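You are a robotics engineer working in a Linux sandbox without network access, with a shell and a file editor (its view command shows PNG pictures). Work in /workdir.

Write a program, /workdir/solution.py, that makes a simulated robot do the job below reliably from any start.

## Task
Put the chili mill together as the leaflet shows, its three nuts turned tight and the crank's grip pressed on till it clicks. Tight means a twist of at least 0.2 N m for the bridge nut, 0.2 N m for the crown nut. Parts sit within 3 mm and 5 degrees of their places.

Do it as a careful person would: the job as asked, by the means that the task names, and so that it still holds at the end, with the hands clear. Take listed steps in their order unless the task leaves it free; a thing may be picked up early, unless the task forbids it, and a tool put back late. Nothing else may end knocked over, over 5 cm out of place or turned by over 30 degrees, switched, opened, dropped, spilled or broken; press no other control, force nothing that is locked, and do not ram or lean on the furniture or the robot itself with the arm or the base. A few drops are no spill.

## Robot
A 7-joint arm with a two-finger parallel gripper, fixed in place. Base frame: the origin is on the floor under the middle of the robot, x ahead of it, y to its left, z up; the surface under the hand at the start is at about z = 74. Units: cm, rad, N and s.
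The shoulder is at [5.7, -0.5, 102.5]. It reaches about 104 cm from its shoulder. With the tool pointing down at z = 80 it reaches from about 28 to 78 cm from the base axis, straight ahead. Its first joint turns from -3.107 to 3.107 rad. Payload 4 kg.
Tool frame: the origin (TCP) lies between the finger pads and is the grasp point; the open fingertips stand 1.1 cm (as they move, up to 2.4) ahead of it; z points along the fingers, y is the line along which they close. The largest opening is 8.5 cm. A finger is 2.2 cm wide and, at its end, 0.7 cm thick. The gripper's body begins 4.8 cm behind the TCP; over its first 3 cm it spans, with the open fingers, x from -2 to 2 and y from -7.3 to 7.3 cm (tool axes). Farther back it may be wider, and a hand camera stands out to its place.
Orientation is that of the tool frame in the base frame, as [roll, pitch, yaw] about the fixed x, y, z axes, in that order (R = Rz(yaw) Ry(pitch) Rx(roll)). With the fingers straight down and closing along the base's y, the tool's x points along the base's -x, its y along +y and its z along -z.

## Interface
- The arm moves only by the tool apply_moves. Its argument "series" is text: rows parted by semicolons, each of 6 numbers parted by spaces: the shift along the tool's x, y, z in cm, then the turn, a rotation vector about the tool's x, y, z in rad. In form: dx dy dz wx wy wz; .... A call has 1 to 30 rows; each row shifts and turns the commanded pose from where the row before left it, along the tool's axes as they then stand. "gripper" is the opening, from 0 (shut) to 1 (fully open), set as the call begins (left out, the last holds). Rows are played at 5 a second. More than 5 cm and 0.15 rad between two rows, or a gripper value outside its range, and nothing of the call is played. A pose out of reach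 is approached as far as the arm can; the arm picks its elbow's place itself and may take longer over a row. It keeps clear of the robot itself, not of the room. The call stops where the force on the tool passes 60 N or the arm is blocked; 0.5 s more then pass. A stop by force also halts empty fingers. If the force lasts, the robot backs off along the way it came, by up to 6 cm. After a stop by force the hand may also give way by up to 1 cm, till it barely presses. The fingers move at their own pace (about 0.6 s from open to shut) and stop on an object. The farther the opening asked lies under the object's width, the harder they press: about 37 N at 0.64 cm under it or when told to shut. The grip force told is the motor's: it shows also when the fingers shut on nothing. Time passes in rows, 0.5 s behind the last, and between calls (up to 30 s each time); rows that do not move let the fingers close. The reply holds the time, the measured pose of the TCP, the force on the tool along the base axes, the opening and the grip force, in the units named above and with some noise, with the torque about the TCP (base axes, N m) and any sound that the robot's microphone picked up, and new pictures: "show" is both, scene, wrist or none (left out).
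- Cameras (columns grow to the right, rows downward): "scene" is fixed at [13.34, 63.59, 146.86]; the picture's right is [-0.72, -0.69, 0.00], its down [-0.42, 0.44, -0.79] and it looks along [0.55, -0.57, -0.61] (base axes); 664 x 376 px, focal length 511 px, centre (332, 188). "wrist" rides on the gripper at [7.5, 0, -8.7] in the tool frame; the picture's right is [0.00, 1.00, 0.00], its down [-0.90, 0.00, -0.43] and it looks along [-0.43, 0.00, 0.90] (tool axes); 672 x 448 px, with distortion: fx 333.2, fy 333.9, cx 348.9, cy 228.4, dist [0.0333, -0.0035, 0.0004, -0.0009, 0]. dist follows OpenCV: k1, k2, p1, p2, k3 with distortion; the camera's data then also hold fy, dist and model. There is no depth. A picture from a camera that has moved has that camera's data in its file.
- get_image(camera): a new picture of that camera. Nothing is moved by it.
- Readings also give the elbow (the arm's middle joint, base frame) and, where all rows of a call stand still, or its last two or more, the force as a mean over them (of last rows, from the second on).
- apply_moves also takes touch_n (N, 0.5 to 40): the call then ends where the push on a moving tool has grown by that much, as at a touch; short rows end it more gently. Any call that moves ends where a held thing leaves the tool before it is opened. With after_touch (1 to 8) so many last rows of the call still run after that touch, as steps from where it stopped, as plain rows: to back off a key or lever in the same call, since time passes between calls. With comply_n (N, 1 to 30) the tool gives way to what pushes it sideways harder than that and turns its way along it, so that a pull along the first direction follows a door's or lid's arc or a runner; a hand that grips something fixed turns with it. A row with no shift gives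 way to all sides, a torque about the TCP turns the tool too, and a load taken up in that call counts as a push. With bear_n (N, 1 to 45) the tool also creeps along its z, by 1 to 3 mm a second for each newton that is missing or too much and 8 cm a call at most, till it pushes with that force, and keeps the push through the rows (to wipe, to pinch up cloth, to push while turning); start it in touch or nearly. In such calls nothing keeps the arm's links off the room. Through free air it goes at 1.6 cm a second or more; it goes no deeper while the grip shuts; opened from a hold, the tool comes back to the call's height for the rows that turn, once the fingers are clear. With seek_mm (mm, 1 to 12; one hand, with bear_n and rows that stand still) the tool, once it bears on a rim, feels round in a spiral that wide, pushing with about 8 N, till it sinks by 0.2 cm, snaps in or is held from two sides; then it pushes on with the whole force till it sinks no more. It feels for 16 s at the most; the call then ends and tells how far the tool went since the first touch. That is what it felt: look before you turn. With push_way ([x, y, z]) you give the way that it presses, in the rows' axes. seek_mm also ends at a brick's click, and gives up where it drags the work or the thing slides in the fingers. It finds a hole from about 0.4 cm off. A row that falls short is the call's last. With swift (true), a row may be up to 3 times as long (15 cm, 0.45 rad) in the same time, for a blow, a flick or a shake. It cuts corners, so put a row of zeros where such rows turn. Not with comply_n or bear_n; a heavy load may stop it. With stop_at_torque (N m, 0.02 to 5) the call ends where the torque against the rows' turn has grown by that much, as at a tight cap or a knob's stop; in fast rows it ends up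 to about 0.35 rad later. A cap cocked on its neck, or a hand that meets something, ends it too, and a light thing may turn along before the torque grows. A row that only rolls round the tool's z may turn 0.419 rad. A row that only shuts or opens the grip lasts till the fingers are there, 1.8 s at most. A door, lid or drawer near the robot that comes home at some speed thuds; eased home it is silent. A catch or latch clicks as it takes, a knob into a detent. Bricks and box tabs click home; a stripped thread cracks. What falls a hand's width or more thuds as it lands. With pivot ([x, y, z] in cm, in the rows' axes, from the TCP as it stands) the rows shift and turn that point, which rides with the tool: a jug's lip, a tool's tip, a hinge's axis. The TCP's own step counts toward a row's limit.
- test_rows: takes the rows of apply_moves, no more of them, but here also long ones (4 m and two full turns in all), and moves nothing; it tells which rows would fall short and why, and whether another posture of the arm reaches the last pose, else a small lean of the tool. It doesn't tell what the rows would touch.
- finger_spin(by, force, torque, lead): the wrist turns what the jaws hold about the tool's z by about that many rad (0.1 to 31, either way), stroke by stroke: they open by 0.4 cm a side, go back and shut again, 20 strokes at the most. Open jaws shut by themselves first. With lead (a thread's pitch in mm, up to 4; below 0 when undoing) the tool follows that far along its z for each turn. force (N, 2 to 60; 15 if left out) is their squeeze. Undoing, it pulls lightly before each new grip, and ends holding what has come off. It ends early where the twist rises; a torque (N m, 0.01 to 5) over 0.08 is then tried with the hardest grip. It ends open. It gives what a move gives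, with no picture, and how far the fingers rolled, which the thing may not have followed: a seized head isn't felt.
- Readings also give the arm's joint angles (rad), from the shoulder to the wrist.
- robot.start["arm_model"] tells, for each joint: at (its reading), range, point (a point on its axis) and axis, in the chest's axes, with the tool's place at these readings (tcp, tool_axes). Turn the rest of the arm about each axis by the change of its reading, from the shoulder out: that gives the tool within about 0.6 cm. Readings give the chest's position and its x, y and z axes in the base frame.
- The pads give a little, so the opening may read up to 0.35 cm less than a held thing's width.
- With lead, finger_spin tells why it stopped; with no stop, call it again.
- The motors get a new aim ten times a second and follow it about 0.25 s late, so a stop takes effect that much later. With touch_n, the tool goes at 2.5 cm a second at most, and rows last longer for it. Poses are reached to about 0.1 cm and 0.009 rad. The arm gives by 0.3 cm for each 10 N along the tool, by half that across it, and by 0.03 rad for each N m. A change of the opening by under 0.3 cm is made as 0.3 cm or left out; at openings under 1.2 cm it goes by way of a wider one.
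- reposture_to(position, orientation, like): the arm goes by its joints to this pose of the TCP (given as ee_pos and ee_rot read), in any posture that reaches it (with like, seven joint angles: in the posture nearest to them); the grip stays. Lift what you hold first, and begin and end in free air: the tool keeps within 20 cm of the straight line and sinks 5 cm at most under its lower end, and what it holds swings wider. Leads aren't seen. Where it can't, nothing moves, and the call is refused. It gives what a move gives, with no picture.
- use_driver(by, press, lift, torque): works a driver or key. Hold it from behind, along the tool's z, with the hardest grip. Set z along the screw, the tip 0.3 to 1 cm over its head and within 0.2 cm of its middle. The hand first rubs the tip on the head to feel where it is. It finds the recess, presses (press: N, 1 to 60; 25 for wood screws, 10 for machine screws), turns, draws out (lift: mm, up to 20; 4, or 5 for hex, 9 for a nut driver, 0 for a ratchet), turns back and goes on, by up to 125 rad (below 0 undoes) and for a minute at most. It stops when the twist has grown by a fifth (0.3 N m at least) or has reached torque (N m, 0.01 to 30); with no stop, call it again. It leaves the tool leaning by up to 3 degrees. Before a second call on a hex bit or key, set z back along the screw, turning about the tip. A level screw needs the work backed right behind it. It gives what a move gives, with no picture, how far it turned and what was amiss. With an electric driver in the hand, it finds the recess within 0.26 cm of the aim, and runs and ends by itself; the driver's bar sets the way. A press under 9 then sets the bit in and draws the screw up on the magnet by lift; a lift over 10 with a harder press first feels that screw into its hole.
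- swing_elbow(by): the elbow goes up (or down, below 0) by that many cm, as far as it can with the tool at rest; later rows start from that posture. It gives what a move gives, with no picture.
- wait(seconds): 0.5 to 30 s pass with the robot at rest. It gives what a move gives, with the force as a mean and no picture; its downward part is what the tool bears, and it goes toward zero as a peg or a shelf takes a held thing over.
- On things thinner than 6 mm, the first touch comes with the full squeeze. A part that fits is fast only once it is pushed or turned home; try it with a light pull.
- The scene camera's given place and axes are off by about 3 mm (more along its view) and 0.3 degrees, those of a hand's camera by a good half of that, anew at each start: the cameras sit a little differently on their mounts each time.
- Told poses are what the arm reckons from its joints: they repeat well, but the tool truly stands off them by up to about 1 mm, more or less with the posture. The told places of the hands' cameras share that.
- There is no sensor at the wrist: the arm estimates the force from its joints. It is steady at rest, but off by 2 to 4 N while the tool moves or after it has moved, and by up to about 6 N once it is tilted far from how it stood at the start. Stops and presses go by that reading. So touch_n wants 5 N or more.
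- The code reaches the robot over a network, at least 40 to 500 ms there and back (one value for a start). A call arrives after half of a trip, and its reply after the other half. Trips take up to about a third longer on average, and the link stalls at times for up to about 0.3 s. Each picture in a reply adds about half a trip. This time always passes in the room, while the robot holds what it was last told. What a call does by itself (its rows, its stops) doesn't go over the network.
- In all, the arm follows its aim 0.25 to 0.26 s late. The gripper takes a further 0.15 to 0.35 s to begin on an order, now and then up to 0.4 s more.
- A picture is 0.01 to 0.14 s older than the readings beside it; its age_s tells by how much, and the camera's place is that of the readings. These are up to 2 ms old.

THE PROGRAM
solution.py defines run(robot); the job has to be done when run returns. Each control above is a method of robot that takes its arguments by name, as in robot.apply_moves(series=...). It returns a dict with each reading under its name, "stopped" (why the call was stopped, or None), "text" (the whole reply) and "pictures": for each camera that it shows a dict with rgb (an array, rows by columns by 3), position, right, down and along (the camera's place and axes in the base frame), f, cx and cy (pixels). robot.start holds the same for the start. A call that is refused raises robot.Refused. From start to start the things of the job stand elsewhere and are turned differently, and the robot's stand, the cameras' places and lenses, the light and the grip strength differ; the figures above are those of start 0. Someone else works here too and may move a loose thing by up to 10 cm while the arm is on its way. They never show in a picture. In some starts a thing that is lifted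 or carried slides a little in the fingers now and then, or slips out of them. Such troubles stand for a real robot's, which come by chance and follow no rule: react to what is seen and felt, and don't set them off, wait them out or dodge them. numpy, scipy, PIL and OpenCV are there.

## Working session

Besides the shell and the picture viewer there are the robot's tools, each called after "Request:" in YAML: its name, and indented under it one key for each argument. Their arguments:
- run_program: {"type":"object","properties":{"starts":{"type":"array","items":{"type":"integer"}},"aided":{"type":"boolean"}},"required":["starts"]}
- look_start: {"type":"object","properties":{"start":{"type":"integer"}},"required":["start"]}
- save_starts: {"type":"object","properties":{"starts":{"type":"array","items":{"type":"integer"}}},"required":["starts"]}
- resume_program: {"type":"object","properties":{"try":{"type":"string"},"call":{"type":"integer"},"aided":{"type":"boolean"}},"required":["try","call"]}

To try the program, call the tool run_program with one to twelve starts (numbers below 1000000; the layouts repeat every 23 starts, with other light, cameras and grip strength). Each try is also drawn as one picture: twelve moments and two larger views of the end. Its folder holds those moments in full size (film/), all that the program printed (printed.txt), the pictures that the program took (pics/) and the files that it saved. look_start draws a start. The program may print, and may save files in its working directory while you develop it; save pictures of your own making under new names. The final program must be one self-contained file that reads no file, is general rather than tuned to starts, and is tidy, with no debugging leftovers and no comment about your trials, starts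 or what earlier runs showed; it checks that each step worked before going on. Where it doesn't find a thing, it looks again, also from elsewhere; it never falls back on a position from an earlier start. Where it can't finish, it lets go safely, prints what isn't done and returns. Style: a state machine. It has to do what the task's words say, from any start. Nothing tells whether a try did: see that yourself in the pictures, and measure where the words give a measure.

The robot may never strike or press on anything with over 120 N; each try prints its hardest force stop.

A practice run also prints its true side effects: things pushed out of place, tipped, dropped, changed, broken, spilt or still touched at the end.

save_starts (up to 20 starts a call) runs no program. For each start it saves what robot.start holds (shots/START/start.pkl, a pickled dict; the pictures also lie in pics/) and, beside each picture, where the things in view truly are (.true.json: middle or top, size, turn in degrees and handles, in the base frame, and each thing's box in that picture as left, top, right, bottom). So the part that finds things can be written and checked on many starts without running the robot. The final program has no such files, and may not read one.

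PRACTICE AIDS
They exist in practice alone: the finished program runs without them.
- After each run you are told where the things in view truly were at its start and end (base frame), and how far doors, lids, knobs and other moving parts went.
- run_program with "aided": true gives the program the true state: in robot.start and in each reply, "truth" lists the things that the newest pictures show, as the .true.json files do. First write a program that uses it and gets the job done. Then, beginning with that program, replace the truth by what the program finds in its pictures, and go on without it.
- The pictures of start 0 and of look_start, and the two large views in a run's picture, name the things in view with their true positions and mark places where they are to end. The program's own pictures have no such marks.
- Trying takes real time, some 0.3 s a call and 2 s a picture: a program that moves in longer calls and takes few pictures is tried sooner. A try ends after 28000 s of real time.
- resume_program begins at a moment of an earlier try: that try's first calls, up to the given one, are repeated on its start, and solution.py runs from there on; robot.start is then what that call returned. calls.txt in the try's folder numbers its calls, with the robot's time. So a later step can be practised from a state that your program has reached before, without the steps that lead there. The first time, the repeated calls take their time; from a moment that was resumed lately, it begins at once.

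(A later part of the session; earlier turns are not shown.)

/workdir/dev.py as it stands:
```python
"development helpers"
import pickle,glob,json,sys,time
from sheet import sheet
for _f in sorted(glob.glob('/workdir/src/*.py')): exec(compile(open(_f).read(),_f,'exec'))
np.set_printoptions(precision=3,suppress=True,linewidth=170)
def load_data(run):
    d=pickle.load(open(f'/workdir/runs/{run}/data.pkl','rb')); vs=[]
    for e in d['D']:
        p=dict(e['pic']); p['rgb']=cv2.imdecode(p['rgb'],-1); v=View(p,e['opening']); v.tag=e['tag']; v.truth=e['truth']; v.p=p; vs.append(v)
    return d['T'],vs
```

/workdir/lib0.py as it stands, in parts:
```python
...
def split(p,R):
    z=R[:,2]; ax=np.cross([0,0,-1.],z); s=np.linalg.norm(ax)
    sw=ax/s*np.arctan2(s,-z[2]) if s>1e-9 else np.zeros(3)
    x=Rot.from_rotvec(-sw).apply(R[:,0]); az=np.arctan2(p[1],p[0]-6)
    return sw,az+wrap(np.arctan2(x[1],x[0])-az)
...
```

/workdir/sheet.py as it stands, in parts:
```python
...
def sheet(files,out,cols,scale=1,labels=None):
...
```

Request:
run_program:
  starts: [14,15,16,17,18,19,20,21,22]
  aided: true

```text
start 14: the program ran to its end; ended at 121 s after 51 calls; force stops 0; side effects: none; picture: runs/011_start14/film.png
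truly, at the start (base frame, cm): mill case middle [68.3, 9.2, 84.3], turned -173.0 degrees; spice till middle [48.2, 15.0, 76.5], turned -179.0 degrees; cone burr middle [80.8, 13.1, 76.8], turned -141.0 degrees; ring burr middle [66.2, 25.6, 76.2], turned 76.0 degrees; spacer sleeve middle [59.9, 32.6, 76.9], turned 56.0 degrees; mill hopper middle [72.3, 36.2, 78.1], turned 99.0 degrees; mill bridge middle [76.7, -11.3, 76.6], turned -90.0 degrees; thrust washer middle [60.7, -16.8, 76.2], turned -90.0 degrees; setting collar middle [49.5, -18.8, 75.7], turned 15.0 degrees; mill crank middle [68.8, -13.2, 77.0], turned 10.0 degrees; bridge nut middle [49.6, -9.8, 75.9], turned 14.0 degrees; bridge nut middle [54.5, -12.7, 75.9], turned -83.0 degrees; crown nut middle [53.2, -0.4, 76.3], turned -136.0 degrees; crank grip middle [47.0, 4.3, 75.4], turned 5.0 degrees; mill board middle [65.2, 9.2, 75.2], turned -90.0 degrees
truly, at the end (base frame, cm): mill case middle [68.3, 9.2, 84.3], turned -173.0 degrees; spice till middle [48.2, 15.0, 76.5], turned -179.0 degrees; cone burr middle [80.8, 13.1, 76.8], turned -141.0 degrees; ring burr middle [66.2, 25.6, 76.2], turned 76.0 degrees; spacer sleeve middle [59.9, 32.6, 76.9], turned 56.0 degrees; mill hopper middle [72.3, 36.2, 78.1], turned 99.0 degrees; mill bridge middle [76.7, -11.3, 76.6], turned -90.0 degrees; thrust washer middle [60.7, -16.8, 76.2], turned -90.0 degrees; setting collar middle [49.5, -18.8, 75.7], turned 15.0 degrees; mill crank middle [68.8, -13.2, 77.0], turned 10.0 degrees; bridge nut middle [49.6, -9.8, 75.9], turned 14.0 degrees; bridge nut middle [54.5, -12.7, 75.9], turned -83.0 degrees; crown nut middle [53.2, -0.4, 76.3], turned -136.0 degrees; crank grip middle [47.0, 4.3, 75.4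], turned 5.0 degrees; mill board middle [65.2, 9.2, 75.2], turned -90.0 degrees; leaflet middle [92.2, 38.2, 87.3], turned -90.0 degrees
no view cone burr
no view cone burr

start 15: the program ran to its end; ended at 117 s after 58 calls; force stops 0; side effects: none; picture: runs/011_start15/film.png
truly, at the start (base frame, cm): mill case middle [67.8, -11.1, 84.3], turned 103.0 degrees; spice till middle [51.9, -5.2, 76.7], turned -16.0 degrees; cone burr middle [61.4, 15.9, 76.8], turned 141.0 degrees; ring burr middle [76.2, 3.7, 76.2], turned -90.0 degrees; spacer sleeve middle [47.4, 13.8, 74.8], turned 88.0 degrees; mill hopper middle [73.9, 16.1, 78.1], turned -147.0 degrees; mill bridge middle [76.7, -31.3, 76.6], turned -90.0 degrees; thrust washer middle [60.7, -36.8, 76.2], turned -90.0 degrees; setting collar middle [51.1, -23.8, 75.7], turned 168.0 degrees; mill crank middle [69.5, -33.7, 77.0], turned 115.0 degrees; bridge nut middle [52.0, -30.8, 75.9], turned -74.0 degrees; bridge nut middle [48.1, -40.9, 75.0], turned 72.0 degrees; crown nut middle [45.8, -21.0, 75.1], turned 179.0 degrees; crank grip middle [50.1, -46.0, 75.4], turned -80.0 degrees
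truly, at the end (base frame, cm): mill case middle [67.8, -11.1, 84.3], turned 103.0 degrees; spice till middle [51.9, -5.2, 76.7], turned -16.0 degrees; cone burr middle [61.4, 15.9, 76.8], turned 141.0 degrees; ring burr middle [76.2, 3.7, 76.2], turned -90.0 degrees; spacer sleeve middle [47.4, 13.8, 74.8], turned 88.0 degrees; mill hopper middle [73.9, 16.1, 78.1], turned -147.0 degrees; mill bridge middle [76.7, -31.3, 76.6], turned -90.0 degrees; thrust washer middle [60.7, -36.8, 76.2], turned -90.0 degrees; setting collar middle [51.1, -23.8, 75.7], turned 168.0 degrees; mill crank middle [69.5, -33.7, 77.0], turned 115.0 degrees; bridge nut middle [52.0, -30.8, 75.9], turned -74.0 degrees; bridge nut middle [48.1, -40.9, 75.0], turned 72.0 degrees; crown nut middle [45.8, -21.0, 75.1], turned 179.0 degrees; crank grip middle [50.1, -46.0, 75.4], turned -80.0 degrees; mill board middle [65.2, -10.8, 75.2], turned -90.0 degrees; leaflet middle [92.5, 17.9, 87.3], turned -90.0 degrees

start 16: the program ran to its end; ended at 107 s after 55 calls; force stops 0; side effects: none; picture: runs/011_start16/film.png
truly, at the start (base frame, cm): mill case middle [67.2, -10.8, 84.3], turned -90.0 degrees; spice till middle [55.0, 4.9, 76.7], turned 86.0 degrees; cone burr middle [76.7, 16.8, 76.8], turned 180.0 degrees; ring burr middle [72.2, 7.8, 76.2], turned 52.0 degrees; spacer sleeve middle [50.3, 12.5, 76.9], turned -25.0 degrees; mill hopper middle [64.0, 21.0, 77.7], turned -142.0 degrees; mill bridge middle [76.7, -31.3, 76.6], turned -90.0 degrees; thrust washer middle [60.7, -36.8, 76.2], turned -90.0 degrees; setting collar middle [55.9, -45.1, 74.5], turned -98.0 degrees; mill crank middle [61.8, -27.8, 76.6], turned -150.0 degrees; bridge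 nut middle [50.7, -7.6, 75.9], turned -111.0 degrees; bridge nut middle [52.7, -23.2, 75.9], turned 49.0 degrees; crown nut middle [43.7, -32.6, 75.1], turned 107.0 degrees; crank grip middle [43.8, -24.3, 75.4], turned -26.0 degrees; mill board middle [65.2, -10.8, 75.2], turned -90.0 degrees
truly, at the end (base frame, cm): mill case middle [67.2, -10.8, 84.3], turned -90.0 degrees; spice till middle [55.0, 4.9, 76.7], turned 86.0 degrees; cone burr middle [76.7, 16.8, 76.8], turned 180.0 degrees; ring burr middle [72.2, 7.8, 76.2], turned 52.0 degrees; spacer sleeve middle [50.3, 12.5, 76.9], turned -25.0 degrees; mill hopper middle [64.0, 21.0, 77.7], turned -142.0 degrees; mill bridge middle [76.7, -31.3, 76.6], turned -90.0 degrees; thrust washer middle [60.7, -36.8, 76.2], turned -90.0 degrees; setting collar middle [55.9, -45.1, 74.5], turned -98.0 degrees; mill crank middle [61.8, -27.8, 76.6], turned -150.0 degrees; bridge nut middle [50.7, -7.6, 75.9], turned -111.0 degrees; bridge nut middle [52.7, -23.2, 75.9], turned 49.0 degrees; crown nut middle [43.7, -32.6, 75.1], turned 107.0 degrees; crank grip middle [43.8, -24.3, 75.4], turned -26.0 degrees; leaflet middle [92.9, 17.8, 87.3], turned -88.0 degrees; mill board middle [65.2, -10.8, 75.2], turned -90.0 degrees

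start 17: the program ran to its end; ended at 123 s after 54 calls; force stops 0; side effects: none; picture: runs/011_start17/film.png
truly, at the start (base frame, cm): mill case middle [62.2, -5.8, 84.3], turned -90.0 degrees; spice till middle [48.7, 18.6, 76.7], turned -25.0 degrees; cone burr middle [58.8, 5.4, 76.8], turned 74.0 degrees; ring burr middle [71.2, 8.7, 76.2], turned -90.0 degrees; spacer sleeve middle [43.3, 5.8, 75.7], turned 75.0 degrees; mill hopper middle [68.5, 20.3, 78.1], turned -36.0 degrees; mill bridge middle [71.7, -26.3, 76.6], turned -90.0 degrees; thrust washer middle [55.7, -31.8, 76.2], turned -90.0 degrees; setting collar middle [54.0, -38.3, 74.5], turned -102.0 degrees; mill crank middle [74.8, -5.3, 76.6], turned 101.0 degrees; bridge nut middle [39.7, -28.0, 74.7], turned 82.0 degrees; bridge nut middle [49.1, -23.6, 75.9], turned 46.0 degrees; crown nut middle [45.2, -37.5, 75.1], turned 136.0 degrees; crank grip middle [42.8, -16.6, 75.9], turned -179.0 degrees
truly, at the end (base frame, cm): mill case middle [62.2, -5.8, 84.3], turned -90.0 degrees; spice till middle [48.7, 18.6, 76.7], turned -25.0 degrees; cone burr middle [58.8, 5.4, 76.8], turned 74.0 degrees; ring burr middle [71.2, 8.7, 76.2], turned -90.0 degrees; spacer sleeve middle [43.3, 5.8, 75.7], turned 75.0 degrees; mill hopper middle [68.5, 20.3, 78.1], turned -36.0 degrees; mill bridge middle [71.7, -26.3, 76.6], turned -90.0 degrees; mill crank middle [74.8, -5.3, 76.6], turned 101.0 degrees; bridge nut middle [39.7, -28.0, 74.7], turned 82.0 degrees; crown nut middle [45.2, -37.5, 75.1], turned 136.0 degrees; crank grip middle [42.8, -16.6, 75.9], turned -179.0 degrees; mill board middle [60.2, -5.8, 75.2], turned -90.0 degrees; leaflet middle [87.2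, 23.2, 87.3], turned -90.0 degrees
no view mill crank
no view mill crank

start 18: the program ran to its end; ended at 116 s after 56 calls; force stops 0; side effects: none; picture: runs/011_start18/film.png
truly, at the start (base frame, cm): mill case middle [62.1, 4.2, 84.3], turned -90.0 degrees; spice till middle [43.8, 14.0, 76.7], turned 47.0 degrees; cone burr middle [63.3, 15.9, 76.8], turned -70.0 degrees; ring burr middle [71.2, 18.7, 76.2], turned -90.0 degrees; spacer sleeve middle [51.6, 22.8, 76.9], turned -22.0 degrees; mill hopper middle [65.8, 32.3, 78.1], turned 39.0 degrees; mill bridge middle [71.7, -16.3, 76.6], turned -90.0 degrees; thrust washer middle [55.7, -21.8, 76.2], turned -90.0 degrees; setting collar middle [46.9, -11.5, 75.7], turned 134.0 degrees; mill crank middle [64.2, -29.2, 75.4], turned -162.0 degrees; bridge nut middle [39.5, -16.1, 74.7], turned -124.0 degrees; bridge nut middle [42.4, -1.6, 74.7], turned 127.0 degrees; crown nut middle [49.2, -5.5, 76.3], turned -11.0 degrees; crank grip middle [47.8, -34.3, 75.4], turned 62.0 degrees; mill board middle [60.2, 4.2, 75.2], turned -90.0 degrees
truly, at the end (base frame, cm): mill case middle [62.1, 4.2, 84.3], turned -90.0 degrees; spice till middle [43.8, 14.0, 76.7], turned 47.0 degrees; cone burr middle [63.3, 15.9, 76.8], turned -70.0 degrees; ring burr middle [71.2, 18.7, 76.2], turned -90.0 degrees; spacer sleeve middle [51.6, 22.8, 76.9], turned -22.0 degrees; mill hopper middle [65.8, 32.3, 78.1], turned 39.0 degrees; mill bridge middle [71.7, -16.3, 76.6], turned -90.0 degrees; thrust washer middle [55.7, -21.8, 76.2], turned -90.0 degrees; setting collar middle [46.9, -11.5, 75.7], turned 134.0 degrees; mill crank middle [64.2, -29.2, 75.4], turned -162.0 degrees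; bridge nut middle [39.5, -16.1, 74.7], turned -124.0 degrees; bridge nut middle [42.4, -1.6, 74.7], turned 127.0 degrees; crown nut middle [47.8, 0.9, 76.3], turned -26.0 degrees; crank grip middle [47.8, -34.3, 75.4], turned 62.0 degrees; leaflet middle [87.5, 35.7, 87.3], turned -90.0 degrees; mill board middle [60.2, 4.2, 75.2], turned -90.0 degrees

start 19: the program ran to its end; ended at 109 s after 56 calls; force stops 0; side effects: none; picture: runs/011_start19/film.png
truly, at the start (base frame, cm): mill case middle [62.2, -0.8, 84.3], turned -90.0 degrees; spice till middle [55.1, 15.2, 76.7], turned -62.0 degrees; cone burr middle [58.3, 26.8, 76.8], turned -177.0 degrees; ring burr middle [71.2, 13.7, 76.2], turned -90.0 degrees; spacer sleeve middle [45.5, 25.1, 76.9], turned 44.0 degrees; mill hopper middle [70.2, 26.3, 78.1], turned 178.0 degrees; mill bridge middle [71.7, -21.3, 76.6], turned -90.0 degrees; thrust washer middle [55.7, -26.8, 76.2], turned -90.0 degrees; setting collar middle [37.2, -12.6, 74.5], turned 161.0 degrees; mill crank middle [65.5, -35.9, 75.4], turned -64.0 degrees; bridge nut middle [46.4, 6.1, 75.9], turned 76.0 degrees; bridge nut middle [49.1, 0.3, 75.9], turned -14.0 degrees; crown nut middle [44.7, -19.2, 76.3], turned -119.0 degrees; crank grip middle [47.5, -32.9, 75.8], turned -39.0 degrees; mill board middle [60.2, -0.8, 75.2], turned -90.0 degrees
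truly, at the end (base frame, cm): mill case middle [62.2, -0.8, 84.3], turned -90.0 degrees; spice till middle [55.1, 15.2, 76.7], turned -62.0 degrees; spacer sleeve middle [45.5, 25.1, 76.9], turned 44.0 degrees; mill hopper middle [70.2, 26.3, 78.1], turned 178.0 degrees; mill bridge middle [71.7, -21.3, 76.6], turned -90.0 degrees; thrust washer middle [55.7, -26.8, 76.2], turned -90.0 degrees; setting collar middle [37.2, -12.6, 74.5], turned 161.0 degrees; mill crank middle [65.5, -35.9, 75.4], turned -64.0 degrees; bridge nut middle [46.4, 6.1, 75.9], turned 76.0 degrees; bridge nut middle [49.1, 0.3, 75.9], turned -14.0 degrees; crown nut middle [44.7, -19.2, 76.3], turned -119.0 degrees; crank grip middle [47.5, -32.9, 75.8], turned -39.0 degrees; mill board middle [60.2, -0.8, 75.2], turned -90.0 degrees; leaflet middle [87.9, 29.9, 87.3], turned -91.0 degrees

start 20: the program ran to its end; ended at 132 s after 58 calls; force stops 0; side effects: none; picture: runs/011_start20/film.png
truly, at the start (base frame, cm): mill case middle [39.8, -55.1, 84.3], turned -135.0 degrees; spice till middle [27.3, -40.6, 76.5], turned 164.0 degrees; cone burr middle [47.0, -46.3, 76.8], turned -59.0 degrees; ring burr middle [55.6, -49.7, 76.2], turned 126.0 degrees; spacer sleeve middle [37.3, -37.4, 76.9], turned 103.0 degrees; mill hopper middle [53.9, -36.6, 78.1], turned 37.0 degrees; mill bridge middle [32.1, -76.4, 76.6], turned -135.0 degrees; thrust washer middle [16.9, -68.9, 76.2], turned -135.0 degrees; setting collar middle [5.3, -40.6, 74.5], turned 54.0 degrees; mill crank middle [19.9, -76.1, 76.3], turned -115.0 degrees; bridge nut middle [3.7, -65.0, 74.7], turned 83.0 degrees; bridge nut middle [17.1, -58.0, 75.9], turned -111.0 degrees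; crown nut middle [20.8, -51.5, 76.3], turned 8.0 degrees; crank grip middle [11.3, -53.2, 75.4], turned 137.0 degrees; mill board middle [38.5, -53.7, 75.2], turned -135.0 degrees
truly, at the end (base frame, cm): mill case middle [39.8, -55.1, 84.3], turned -135.0 degrees; spice till middle [27.3, -40.6, 76.5], turned 164.0 degrees; cone burr middle [47.0, -46.3, 76.8], turned -59.0 degrees; ring burr middle [55.6, -49.7, 76.2], turned 126.0 degrees; spacer sleeve middle [37.3, -37.4, 76.9], turned 103.0 degrees; mill hopper middle [53.9, -36.6, 78.1], turned 37.0 degrees; mill bridge middle [32.1, -76.4, 76.6], turned -135.0 degrees; thrust washer middle [16.9, -68.9, 76.2], turned -135.0 degrees; setting collar middle [5.3, -40.6, 74.5], turned 54.0 degrees; mill crank middle [19.9, -76.1, 76.3], turned -115.0 degrees; bridge nut middle [3.7, -65.0, 74.7], turned 83.0 degrees; bridge nut middle [17.1, -58.0, 75.9], turned -111.0 degrees; crown nut middle [20.8, -51.5, 76.3], turned 8.0 degrees; crank grip middle [11.3, -53.2, 75.4], turned 137.0 degrees; leaflet middle [78.4, -52.1, 87.3], turned -135.0 degrees; mill board middle [38.5, -53.7, 75.2], turned -135.0 degrees

start 21: the program ran to its end; ended at 111 s after 57 calls; force stops 0; side effects: none; picture: runs/011_start21/film.png
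truly, at the start (base frame, cm): mill case middle [67.2, -0.8, 84.3], turned -90.0 degrees; spice till middle [48.8, 15.9, 76.7], turned 140.0 degrees; cone burr middle [64.6, 11.2, 76.8], turned -34.0 degrees; ring burr middle [76.2, 13.7, 76.2], turned -90.0 degrees; spacer sleeve middle [57.0, 30.3, 75.7], turned -121.0 degrees; mill hopper middle [68.0, 28.9, 78.1], turned 29.0 degrees; mill bridge middle [76.7, -21.3, 76.6], turned -90.0 degrees; thrust washer middle [60.7, -26.8, 76.2], turned -90.0 degrees; setting collar middle [54.7, -23.6, 75.7], turned 7.0 degrees; mill crank middle [68.0, -12.3, 76.6], turned -178.0 degrees; bridge nut middle [46.6, -31.1, 74.7], turned -1.0 degrees; bridge nut middle [55.4, -32.0, 75.0], turned -71.0 degrees; crown nut middle [51.3, -5.7, 76.3], turned 68.0 degrees; crank grip middle [45.5, -16.9, 75.4], turned -144.0 degrees
truly, at the end (base frame, cm): mill case middle [67.2, -0.8, 84.3], turned -90.0 degrees; spice till middle [48.8, 15.9, 76.7], turned 140.0 degrees; cone burr middle [64.6, 11.2, 76.8], turned -34.0 degrees; ring burr middle [76.2, 13.7, 76.2], turned -90.0 degrees; spacer sleeve middle [57.0, 30.3, 75.7], turned -121.0 degrees; mill hopper middle [68.0, 28.9, 78.1], turned 29.0 degrees; mill bridge middle [76.7, -21.3, 76.6], turned -90.0 degrees; thrust washer middle [60.7, -26.8, 76.2], turned -90.0 degrees; setting collar middle [54.7, -23.6, 75.7], turned 7.0 degrees; mill crank middle [68.0, -12.3, 76.6], turned -178.0 degrees; bridge nut middle [46.6, -31.1, 74.7], turned -1.0 degrees; bridge nut middle [55.4, -32.0, 75.0], turned -71.0 degrees; crown nut middle [51.3, -5.7, 76.3], turned 68.0 degrees; crank grip middle [45.5, -16.9, 75.4], turned -144.0 degrees; mill board middle [65.2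, -0.8, 75.2], turned -90.0 degrees; leaflet middle [92.9, 27.3, 87.3], turned -88.0 degrees

start 22: the program ran to its end; ended at 114 s after 54 calls; force stops 0; side effects: none; picture: runs/011_start22/film.png
truly, at the start (base frame, cm): mill case middle [62.1, 14.2, 84.3], turned -90.0 degrees; spice till middle [44.3, 31.6, 76.7], turned -27.0 degrees; cone burr middle [57.2, 34.1, 76.8], turned -144.0 degrees; ring burr middle [71.2, 28.7, 76.2], turned -90.0 degrees; spacer sleeve middle [47.3, 42.5, 76.9], turned -120.0 degrees; mill hopper middle [60.6, 43.9, 78.1], turned 107.0 degrees; mill bridge middle [71.7, -6.3, 76.6], turned -90.0 degrees; thrust washer middle [55.7, -11.8, 76.2], turned -90.0 degrees; setting collar middle [47.6, -14.2, 75.7], turned 1.0 degrees; mill crank middle [61.6, -18.5, 75.9], turned 147.0 degrees; bridge nut middle [42.2, -13.8, 74.7], turned 128.0 degrees; bridge nut middle [42.4, 7.3, 74.7], turned 47.0 degrees; crown nut middle [49.7, 21.5, 76.3], turned -74.0 degrees; crank grip middle [39.4, 2.1, 75.4], turned -166.0 degrees
truly, at the end (base frame, cm): mill case middle [62.1, 14.2, 84.3], turned -90.0 degrees; spice till middle [44.3, 31.6, 76.7], turned -27.0 degrees; cone burr middle [57.2, 34.1, 76.8], turned -144.0 degrees; ring burr middle [71.2, 28.7, 76.2], turned -90.0 degrees; spacer sleeve middle [47.3, 42.5, 76.9], turned -120.0 degrees; mill hopper middle [60.6, 43.9, 78.1], turned 107.0 degrees; mill bridge middle [71.7, -6.3, 76.6], turned -90.0 degrees; thrust washer middle [55.7, -11.8, 76.2], turned -90.0 degrees; setting collar middle [47.6, -14.2, 75.7], turned 1.0 degrees; mill crank middle [61.6, -18.5, 75.9], turned 147.0 degrees; bridge nut middle [42.2, -13.8, 74.7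], turned 128.0 degrees; bridge nut middle [42.4, 7.3, 74.7], turned 47.0 degrees; crown nut middle [49.7, 21.5, 76.3], turned -74.0 degrees; crank grip middle [39.4, 2.1, 75.4], turned -166.0 degrees; mill board middle [60.2, 14.2, 75.2], turned -90.0 degrees; leaflet middle [87.5, 44.6, 87.3], turned -90.0 degrees
```

```bash
cd /workdir; cat sheet.py; cat measure.py; cat handeye.py; python -c "
from dev import *
T,vs=load_data('011_start16')
print(json.dumps(T,indent=0)[:2500].replace('\n',' '))
print([v.tag for v in vs])
sheet([v.rgb for v in vs[:12]],'v/s.png',3) if 0 else None
"
```

```text
import sys,cv2,numpy as np
def sheet(files,out,cols,scale=1,labels=None):
    ims=[cv2.imread(f) if isinstance(f,str) else f for f in files]
    h=max(i.shape[0] for i in ims);w=max(i.shape[1] for i in ims)
    rows=(len(ims)+cols-1)//cols
    S=np.zeros((rows*h,cols*w,3),np.uint8)
    for k,i in enumerate(ims):
        i=i.copy()
        if labels: cv2.putText(i,str(labels[k]),(4,18),0,0.6,(0,255,255),2)
        S[k//cols*h:k//cols*h+i.shape[0],k%cols*w:k%cols*w+i.shape[1]]=i
    if scale!=1:S=cv2.resize(S,None,fx=scale,fy=scale,interpolation=cv2.INTER_AREA if scale<1 else cv2.INTER_CUBIC)
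    cv2.imwrite(out,S)
from dev import *
from scipy.optimize import least_squares
class V:
    def __init__(s,f):
        d=pickle.load(open(f,'rb')); p=d['pic']; s.rgb=p['rgb']; s.tool=Pose(d['pos'],d['rot'])
        R=np.c_[p['right'],p['down'],p['along']]; u,_,vt=np.linalg.svd(R); s.told=Pose(p['position'],u@vt); s.cam=s.told
        s.p=p; s.img=cv2.GaussianBlur(np.log(s.rgb.astype(np.float32)+25),(0,0),0.7); s.off=np.zeros(3)
    def proj(s,P,cam=None):
        c=(cam or s.cam).local(P); x=c[...,0]/c[...,2]; y=c[...,1]/c[...,2]; k1,k2,p1,p2,_=s.p['dist']; r=x*x+y*y; g=1+k1*r+k2*r*r
        return np.stack([(x*g+2*p1*x*y+p2*(r+2*x*x))*s.p['f']+s.p['cx'],(y*g+p1*(r+2*y*y)+2*p2*x*y)*s.p['fy']+s.p['cy']],-1)
def search(v,uv,n,w):
    d=np.arange(-w-1,w+1.01,0.5); t=n[:,::-1]*[1,-1]
    prof=0
    for k in (-1.2,0,1.2):
        m=(uv[:,None]+n[:,None]*d[None,:,None]+k*t[:,None]).astype(np.float32); prof=prof+cv2.remap(v.img,m[...,0],m[...,1],cv2.INTER_LINEAR)/3
    g=np.linalg.norm(prof[:,2:]-prof[:,:-2],axis=2); d=d[1:-1]
    pk=(g[:,1:-1]>=g[:,:-2])&(g[:,1:-1]>g[:,2:]); sc=np.where(pk,g[:,1:-1]*np.exp(-0.5*(d[1:-1]/(0.6*w))**2),0)
    i=sc.argmax(1)+1; r=np.arange(len(g)); a,b,c=g[r,i-1],g[r,i],g[r,i+1]
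    return d[i]+0.25*(a-c)/np.minimum(a-2*b+c,-1e-6),np.where(sc.max(1)>0,b,0)
FING=Shape([Box((-1.3,1.3),(4.1,7.5),(-8,1.3)),Box((-1.3,1.3),(-7.5,-4.1),(-8,1.3)),Box((-2,2),(-7.5,7.5),(-8,-3))])
def visible(v,shape,pose,fing=True):
    eye=pose.local(v.cam.t); P,T,ok=shape.all_edges(eye); idx=np.flatnonzero(ok); idx=idx[~shape.hides(P[idx],eye)]
    W=pose(P[idx]); uv=v.proj(W); k=(uv>6).all(1)&(uv<[666,442]).all(1)&(v.cam.local(W)[:,2]>3)
    if fing: k&=~Body(FING,v.tool).hides(W,v.cam.t)
    idx=idx[k]; uv=uv[k]; t=unit(v.proj(pose(P[idx]+0.01*T[idx]))-uv)
    return idx,uv,t[:,::-1]*[1,-1]
def draw(v,shape,pose,s=4,m=12,flip=True,fing=True):
    idx,uv,n=visible(v,shape,pose,fing); lo=np.maximum(uv.min(0)-m,0).astype(int); hi=np.minimum(uv.max(0)+m,[672,448]).astype(int)
    if s is None: s=330/max(hi-lo)
    im=cv2.resize(v.rgb[lo[1]:hi[1],lo[0]:hi[0],::-1],None,fx=s,fy=s,interpolation=cv2.INTER_CUBIC)
    for p in (uv-lo+0.5)*s-0.5: cv2.circle(im,tuple((p*16).astype(int)),14,(0,255,0),-1,cv2.LINE_AA,4)
    return im[::-1,::-1].copy() if flip else im
def fitshape(make,par,views,pose,free=(0,1,2),ws=(7,5,3,2,2),sig=0.3,voff=0.04,eye0=None):
    "fits named shape parameters, pose and small per-view offsets"
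    names=list(par); p0=np.array([par[k] for k in names],float); x=np.r_[p0,np.zeros(6+3*len(views))]; n=len(p0)
    mk=lambda x:(make(**dict(zip(names,x[:n]))),pose.nudged(x[n:n+6]))
    pw=np.r_[np.full(n,1/sig),[0.5 if i in free else 1e3 for i in range(3)],[1 if i in free else 1e4 for i in range(3,6)],np.full(3*len(views),3/voff)]
    x0=x.copy()
    for w in ws:
        sh,ps=mk(x); M=[]
        for j,v in enumerate(views):
            pj=ps.shifted(x[n+6+3*j:n+9+3*j]); idx,uv,nn=visible(v,sh,pj); d,g=search(v,uv,nn,w); M.append((idx,uv+nn*d[:,None],nn,np.clip((g-0.03)/0.12,0,1)))
        cnt=[len(next(iter(sh.all_edges(ps.local(v.cam.t))))) for v in views]
        def res(x):
            sh,ps=mk(x); out=[]
            for j,(v,(idx,q,nn,wt)) in enumerate(zip(views,M)):
                P=next(iter(sh.all_edges(ps.local(v.cam.t))))
                if len(P)!=cnt[j]: return None
                out.append(((v.proj(ps(P[idx])+x[n+6+3*j:n+9+3*j])-q)*nn).sum(1)*wt)
            return np.concatenate(out)
        r=res(x); J=[]
        for k in range(len(x)):
            for h in (1e-4,-1e-4):
                e=x.copy(); e[k]+=h; r2=res(e)
                if r2 is not None: break
            J.append((r2-r)/h if r2 is not None else 0*r)
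        J=np.array(J).T; dx=np.zeros(len(x))
        for it in range(8):
            wt=1/(1+((r+J@dx)/(0.25*w))**2)
            dx=-np.linalg.solve(J.T@(J*wt[:,None])+np.diag(pw**2),J.T@(wt*r)+pw**2*(x-x0))
        x=x+dx
    sh,ps=mk(x)
    print({k:round(float(a),3) for k,a in zip(names,x[:n])},'pose',ps.t,round(np.degrees(ps.yaw),1),'med',np.median(np.abs(r)).round(2),'offs',np.abs(x[n+6:]).max().round(3))
    return sh,ps,[ps.shifted(x[n+6+3*j:n+9+3*j]) for j in range(len(views))]
from measure import *
def handeye(vs,verbose=True):
    sift=cv2.SIFT_create(1500,contrastThreshold=0.015); F=[]
    for v in vs:
        m=np.full((448,672),255,np.uint8); m[270:,:250]=0; m[270:,460:]=0
        k,d=sift.detectAndCompute(cv2.cvtColor(v.rgb,cv2.COLOR_RGB2GRAY),m); p=v.p
        K=np.array([[p['f'],0,p['cx']],[0,p['fy'],p['cy']],[0,0,1]])
        xy=cv2.undistortPoints(np.array([a.pt for a in k])[:,None]-0.25,K,np.array(p['dist']))[:,0]; F.append((np.c_[xy,np.ones(len(xy))],d))
    bf=cv2.BFMatcher(); I=[];J=[];A=[];B=[]
    for i in range(len(vs)):
        for j in range(i):
            if norm(vs[i].told.t-vs[j].told.t)<3: continue
            m=[a for a,b in bf.knnMatch(F[i][1],F[j][1],2) if a.distance<0.7*b.distance]
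            for a in m: I.append(i);J.append(j);A.append(F[i][0][a.queryIdx]);B.append(F[j][0][a.trainIdx])
    I,J,A,B=map(np.array,(I,J,A,B))
    def res(x,k=slice(None)):
        c=[v.told@Pose(x[:3],turn(x[3:6])) for v in vs]; R=np.array([a.R for a in c]); t=np.array([a.t for a in c])
        a=np.einsum('nij,nj->ni',R[I[k]],A[k]); b=np.einsum('nij,nj->ni',R[J[k]],B[k]); e=unit(t[I[k]]-t[J[k]])
        na=np.cross(e,a); nb=np.cross(e,b)
        return 333*(na*b).sum(1)/np.sqrt((np.einsum('nij,ni->nj',R[J[k]],na)[:,:2]**2).sum(1)+(np.einsum('nij,ni->nj',R[I[k]],nb)[:,:2]**2).sum(1))
    k=np.abs(res(np.zeros(6)))<6
    s=least_squares(lambda x:np.r_[res(x,k),x[:3]/0.3,x[3:]/0.005],np.zeros(6),loss='cauchy',f_scale=0.7,x_scale=[1,1,1,.02,.02,.02])
    if verbose: print(k.sum(),'t',s.x[:3],'r mrad',s.x[3:]*1e3,'med',np.median(np.abs(res(np.zeros(6),k))).round(2),np.median(np.abs(s.fun)).round(2))
    return s.x
if __name__=='__main__':
    fs=sorted(glob.glob('runs/007_start0/*.pkl')); vs=[V(f) for f in fs]
    x=handeye(vs); np.save('he0.npy',x); handeye(vs[::2]); handeye(vs[1::2])
    m=np.array([(v.tool.inverse()@v.told).step_from(Pose([7.5,0,-8.75],np.c_[[0,1,0],[-.9023,0,-.4311],[-.4311,0,.9023]])) for v in vs]); print(m.mean(0),m.std(0))
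{ "mill case": { "name": "mill case", "centre": [ 67.2, -10.8, 84.3 ], "size": [ 15.6, 17.9, 18.3 ], "yaw": -90.0, "tilt": 0, "foot_top_z": [ 75.2, 93.5 ] }, "spice till": { "name": "spice till", "centre": [ 55.0, 4.9, 76.7 ], "size": [ 5.5, 11.2, 3.1 ], "yaw": 86.0, "tilt": 0, "foot_top_z": [ 75.2, 78.3 ] }, "cone burr": { "name": "cone burr", "centre": [ 76.7, 16.8, 76.8 ], "size": [ 3.2, 3.1, 3.2 ], "yaw": 180.0, "tilt": 0, "foot_top_z": [ 75.2, 78.4 ] }, "ring burr": { "name": "ring burr", "centre": [ 72.2, 7.8, 76.2 ], "size": [ 5.2, 5.2, 2.0 ], "yaw": 52.0, "tilt": 0, "foot_top_z": [ 75.2, 77.2 ] }, "spacer sleeve": { "name": "spacer sleeve", "centre": [ 50.3, 12.5, 76.9 ], "size": [ 1.6, 1.5, 3.5 ], "yaw": -25.0, "tilt": 0, "foot_top_z": [ 75.2, 78.7 ] }, "mill hopper": { "name": "mill hopper", "centre": [ 64.0, 21.0, 77.7 ], "size": [ 9.4, 9.4, 5.8 ], "yaw": -142.0, "tilt": 18, "foot_top_z": [ 72.9, 82.5 ] }, "mill bridge": { "name": "mill bridge", "centre": [ 76.7, -31.3, 76.6 ], "size": [ 14.0, 2.2, 0.8 ], "yaw": -90.0, "tilt": 0, "foot_top_z": [ 76.2, 77.0 ] }, "thrust washer": { "name": "thrust washer", "centre": [ 60.7, -36.8, 76.2 ], "size": [ 2.2, 2.1, 0.5 ], "yaw": -90.0, "tilt": 0, "foot_top_z": [ 76.0, 76.5 ] }, "setting collar": { "name": "setting collar", "centre": [ 55.9, -45.1, 74.5 ], "size": [ 3.8, 3.8, 1.0 ], "yaw": -98.0, "tilt": 0, "foot_top_z": [ 74.0, 75.0 ] }, "mill crank": { "name": "mill crank", "centre": [ 61.8, -27.8, 76.6 ], "size": [ 10.1, 2.1, 3.6 ], "yaw": -150.0, "tilt": 7, "foot_top_z": [ 74.2, 79.0 ] }, "nutA": { "name": "bridge nut", "centre": [ 50.7, -7.6, 75.9 ], "size": [ 2.7, 2.6, 1.5 ], "yaw": -111.0, "tilt": 0, "foot_top_z": [ 75.2, 76.7 ] }, "nutB": { "name": "bridge nut", "centre": [ 52.7, -23.2, 75.9 ], "size": [ 2.7, 2.6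, 1.5 ], "yaw": 49.0, "tilt": 0, "foot_top_z": [ 75.2, 76.7 ] }, "crown nut": { "name": "crown nut", "centre": [ 43.7, -32.6, 75.1 ], "size": [ 2.6, 2.6, 2.2 ], "yaw": 107.0, "tilt": 0, "foot_top_z": [ 74.0, 76.2 ] }, "crank grip": { "name": "crank grip", "centre": [ 43.8, -24.3, 75.4 ], "size": [ 2.8, 2.8, 4.0 ], "yaw": -26.0, "tilt": 90, "foot_top_z": [ 74.0, 76.8 ] }, "mill board": { "name": "mill board", "centre": [ 65.2, -10.8, 75.2 ], "size": [ 60.0, 32.0, 2.4 ], "yaw": -90.0, "tilt": 0, "foot_top_z": [ 74.0, 76.4 ] }, "leaflet": { "name": "leaflet", "centre": [ 92.9, 17.8, 87.3 ], "size": [ 42.0, 19.3, 26.5 ], "yaw": -88.0, "tilt": 0, "foot_top_z": [ 74.0, 100.5 ] } }
['survey', 'survey', 'survey', 'survey', 'survey', 'survey', 'scene', 'setting collar', 'crown nut', 'thrust washer', 'crank grip', 'crank grip', 'mill crank', 'mill crank', 'nutB', 'mill bridge', 'mill case', 'mill case', 'mill case', 'nutA', 'spice till', 'ring burr', 'cone burr', 'cone burr', 'spacer sleeve', 'mill hopper', 'scene']
```

```bash
cd /workdir; python -c "
from dev import *
T,vs=load_data('011_start16')
sheet([v.rgb[...,::-1] for v in vs[:9]],'v/s.png',3)
sheet([v.rgb[...,::-1] for v in vs[9:18]],'v/s2.png',3)
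"
```

```text
(no output)
```

View /workdir/v/s.png

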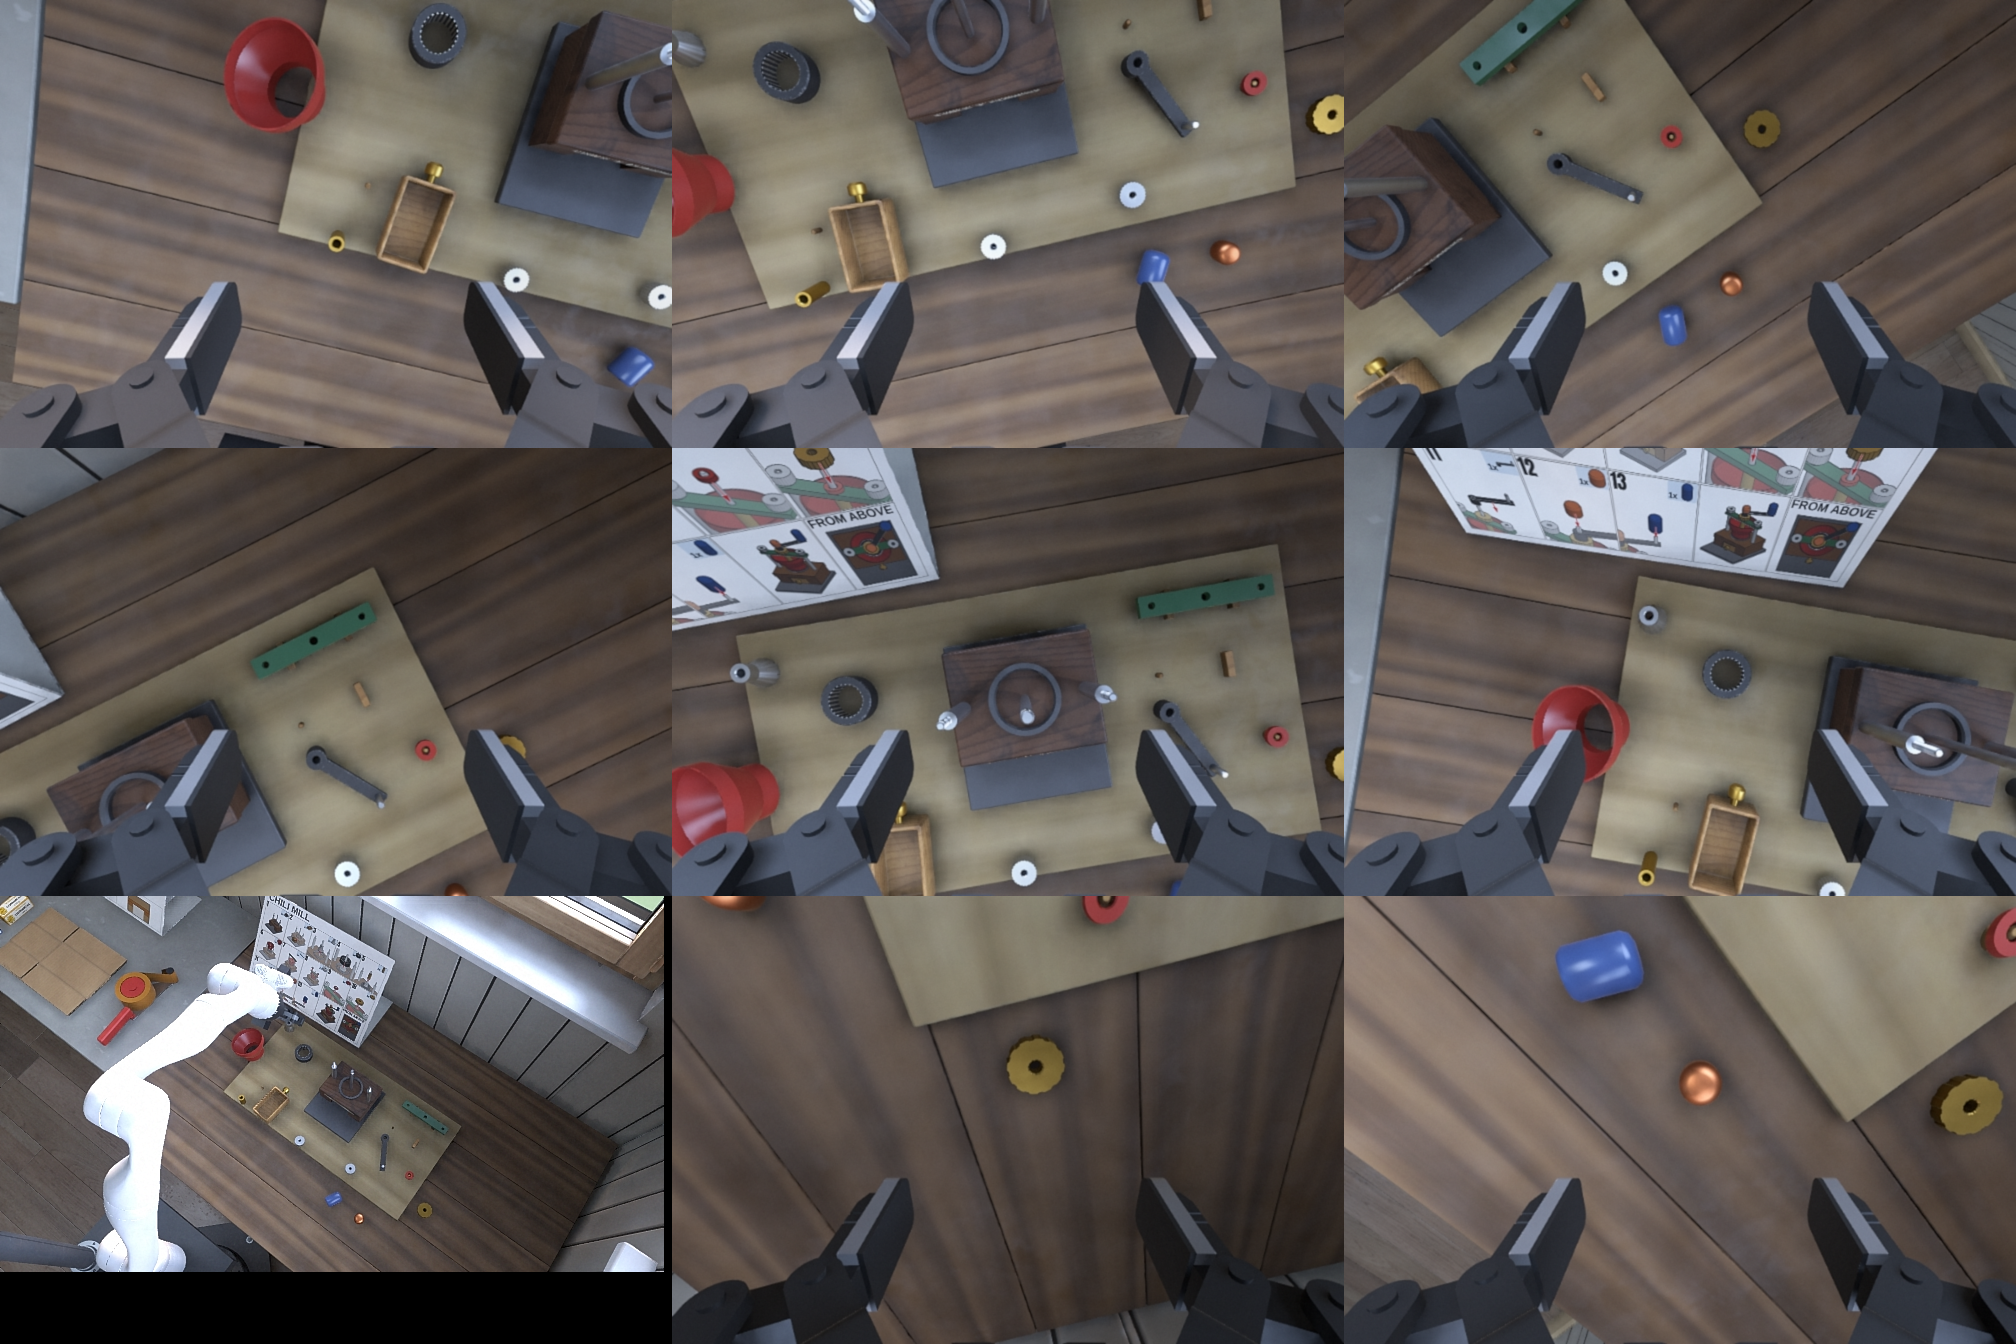

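View /workdir/v/s2.png

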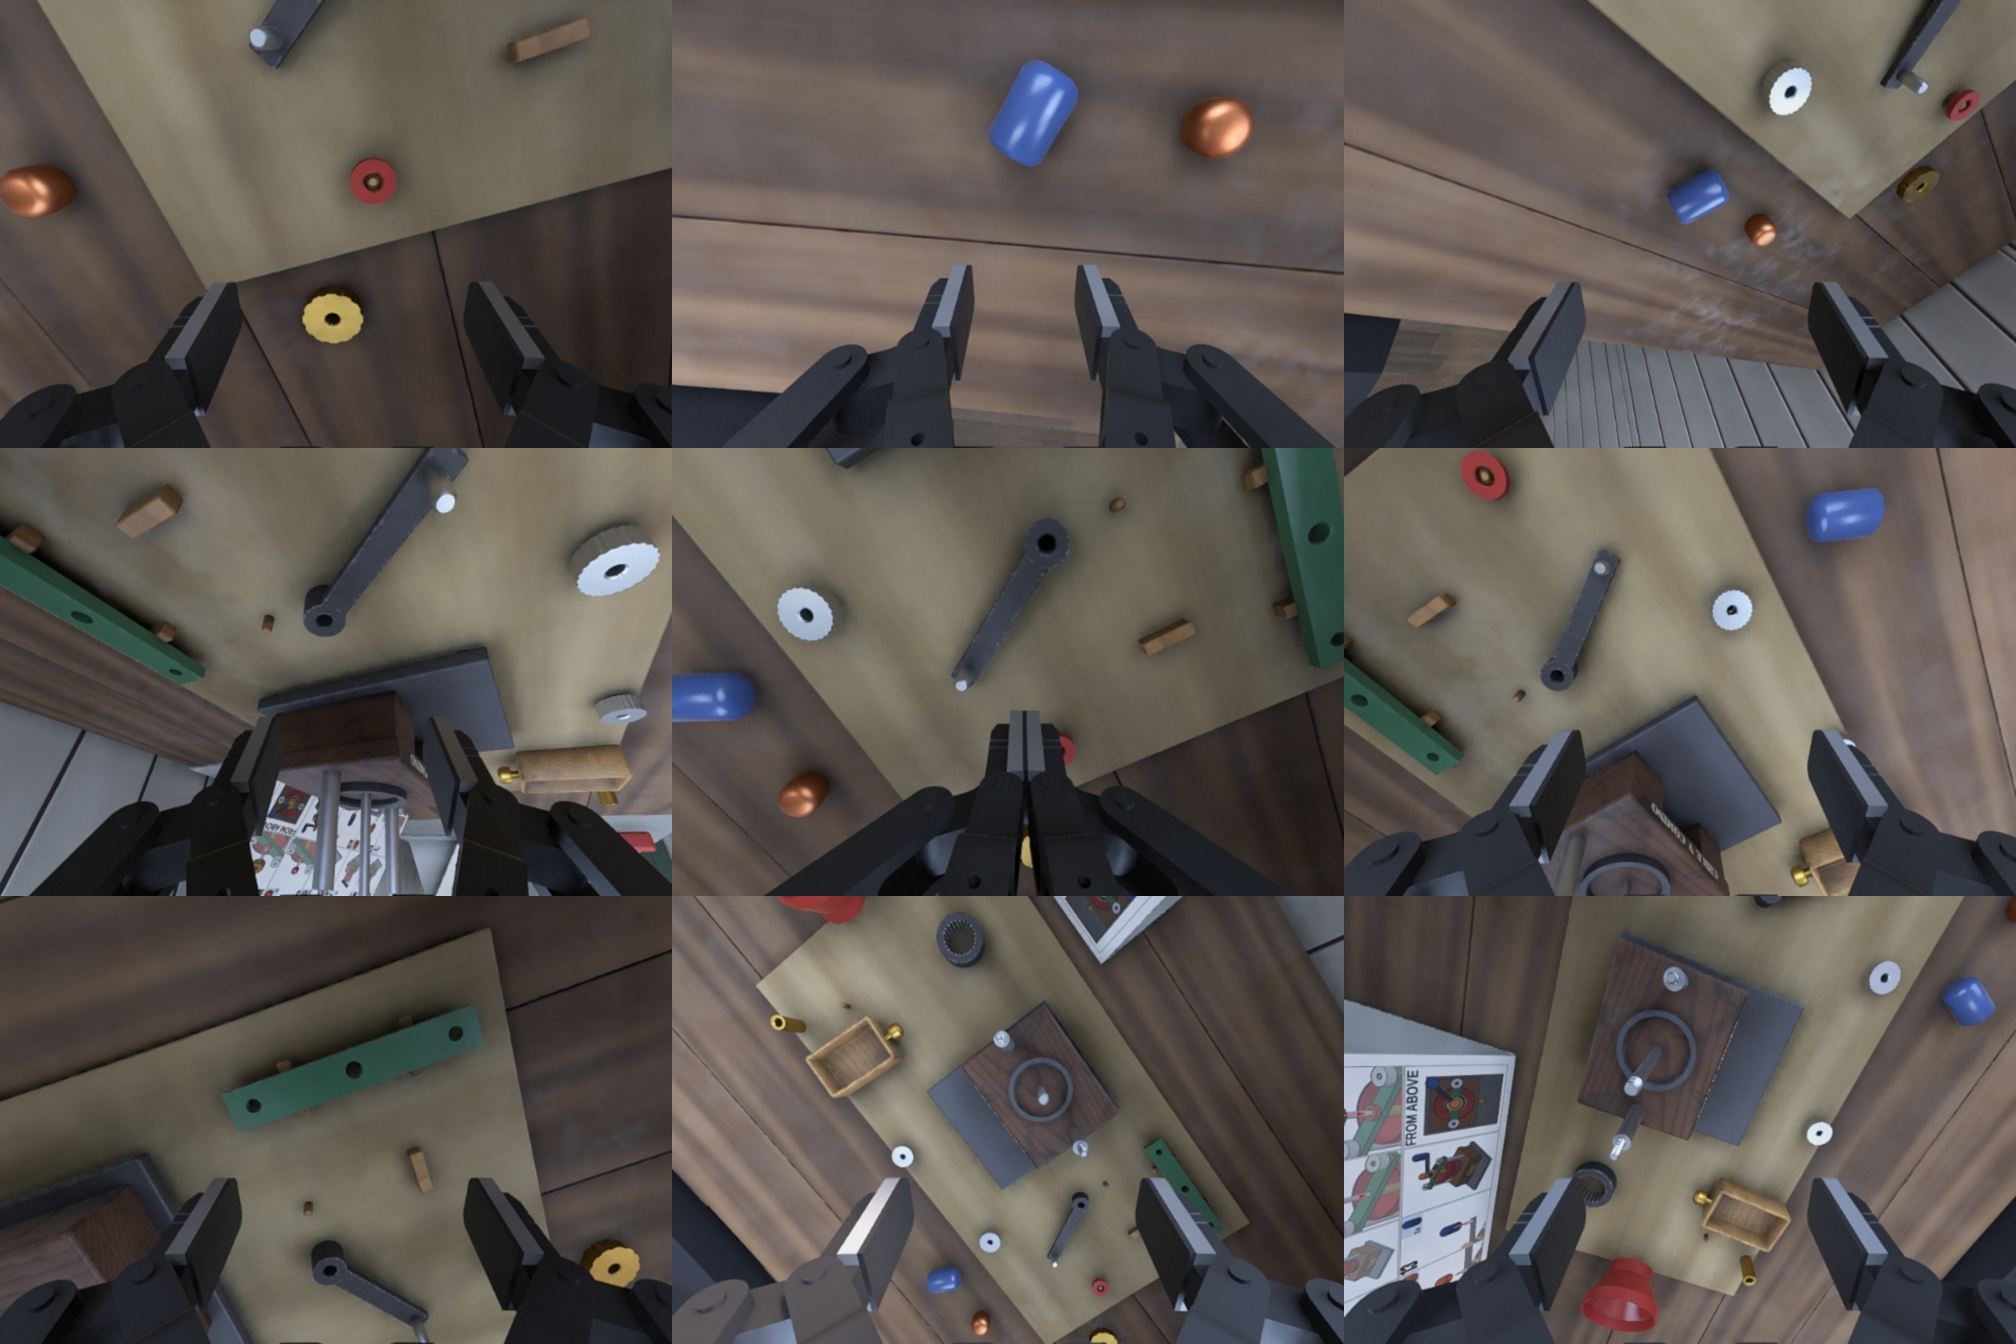

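```bash
cd /workdir; python -c "
from dev import *
import os
runs=sorted([os.path.basename(os.path.dirname(f)) for f in glob.glob('runs/*/data.pkl')],key=lambda r:int(r.split('start')[1]))
print(runs)
ims=[];lab=[]
for r in runs:
    T,vs=load_data(r); ims.append(vs[1].rgb[...,::-1]); lab.append(r)
sheet(ims,'v/s.png',5,0.6,lab)
"
```

```text
['010_start0', '009_start1', '010_start2', '010_start3', '010_start4', '010_start5', '010_start6', '010_start7', '009_start8', '010_start9', '010_start10', '010_start11', '010_start12', '010_start13', '011_start14', '011_start15', '011_start16', '011_start17', '011_start18', '011_start19', '011_start20', '011_start21', '011_start22']
```

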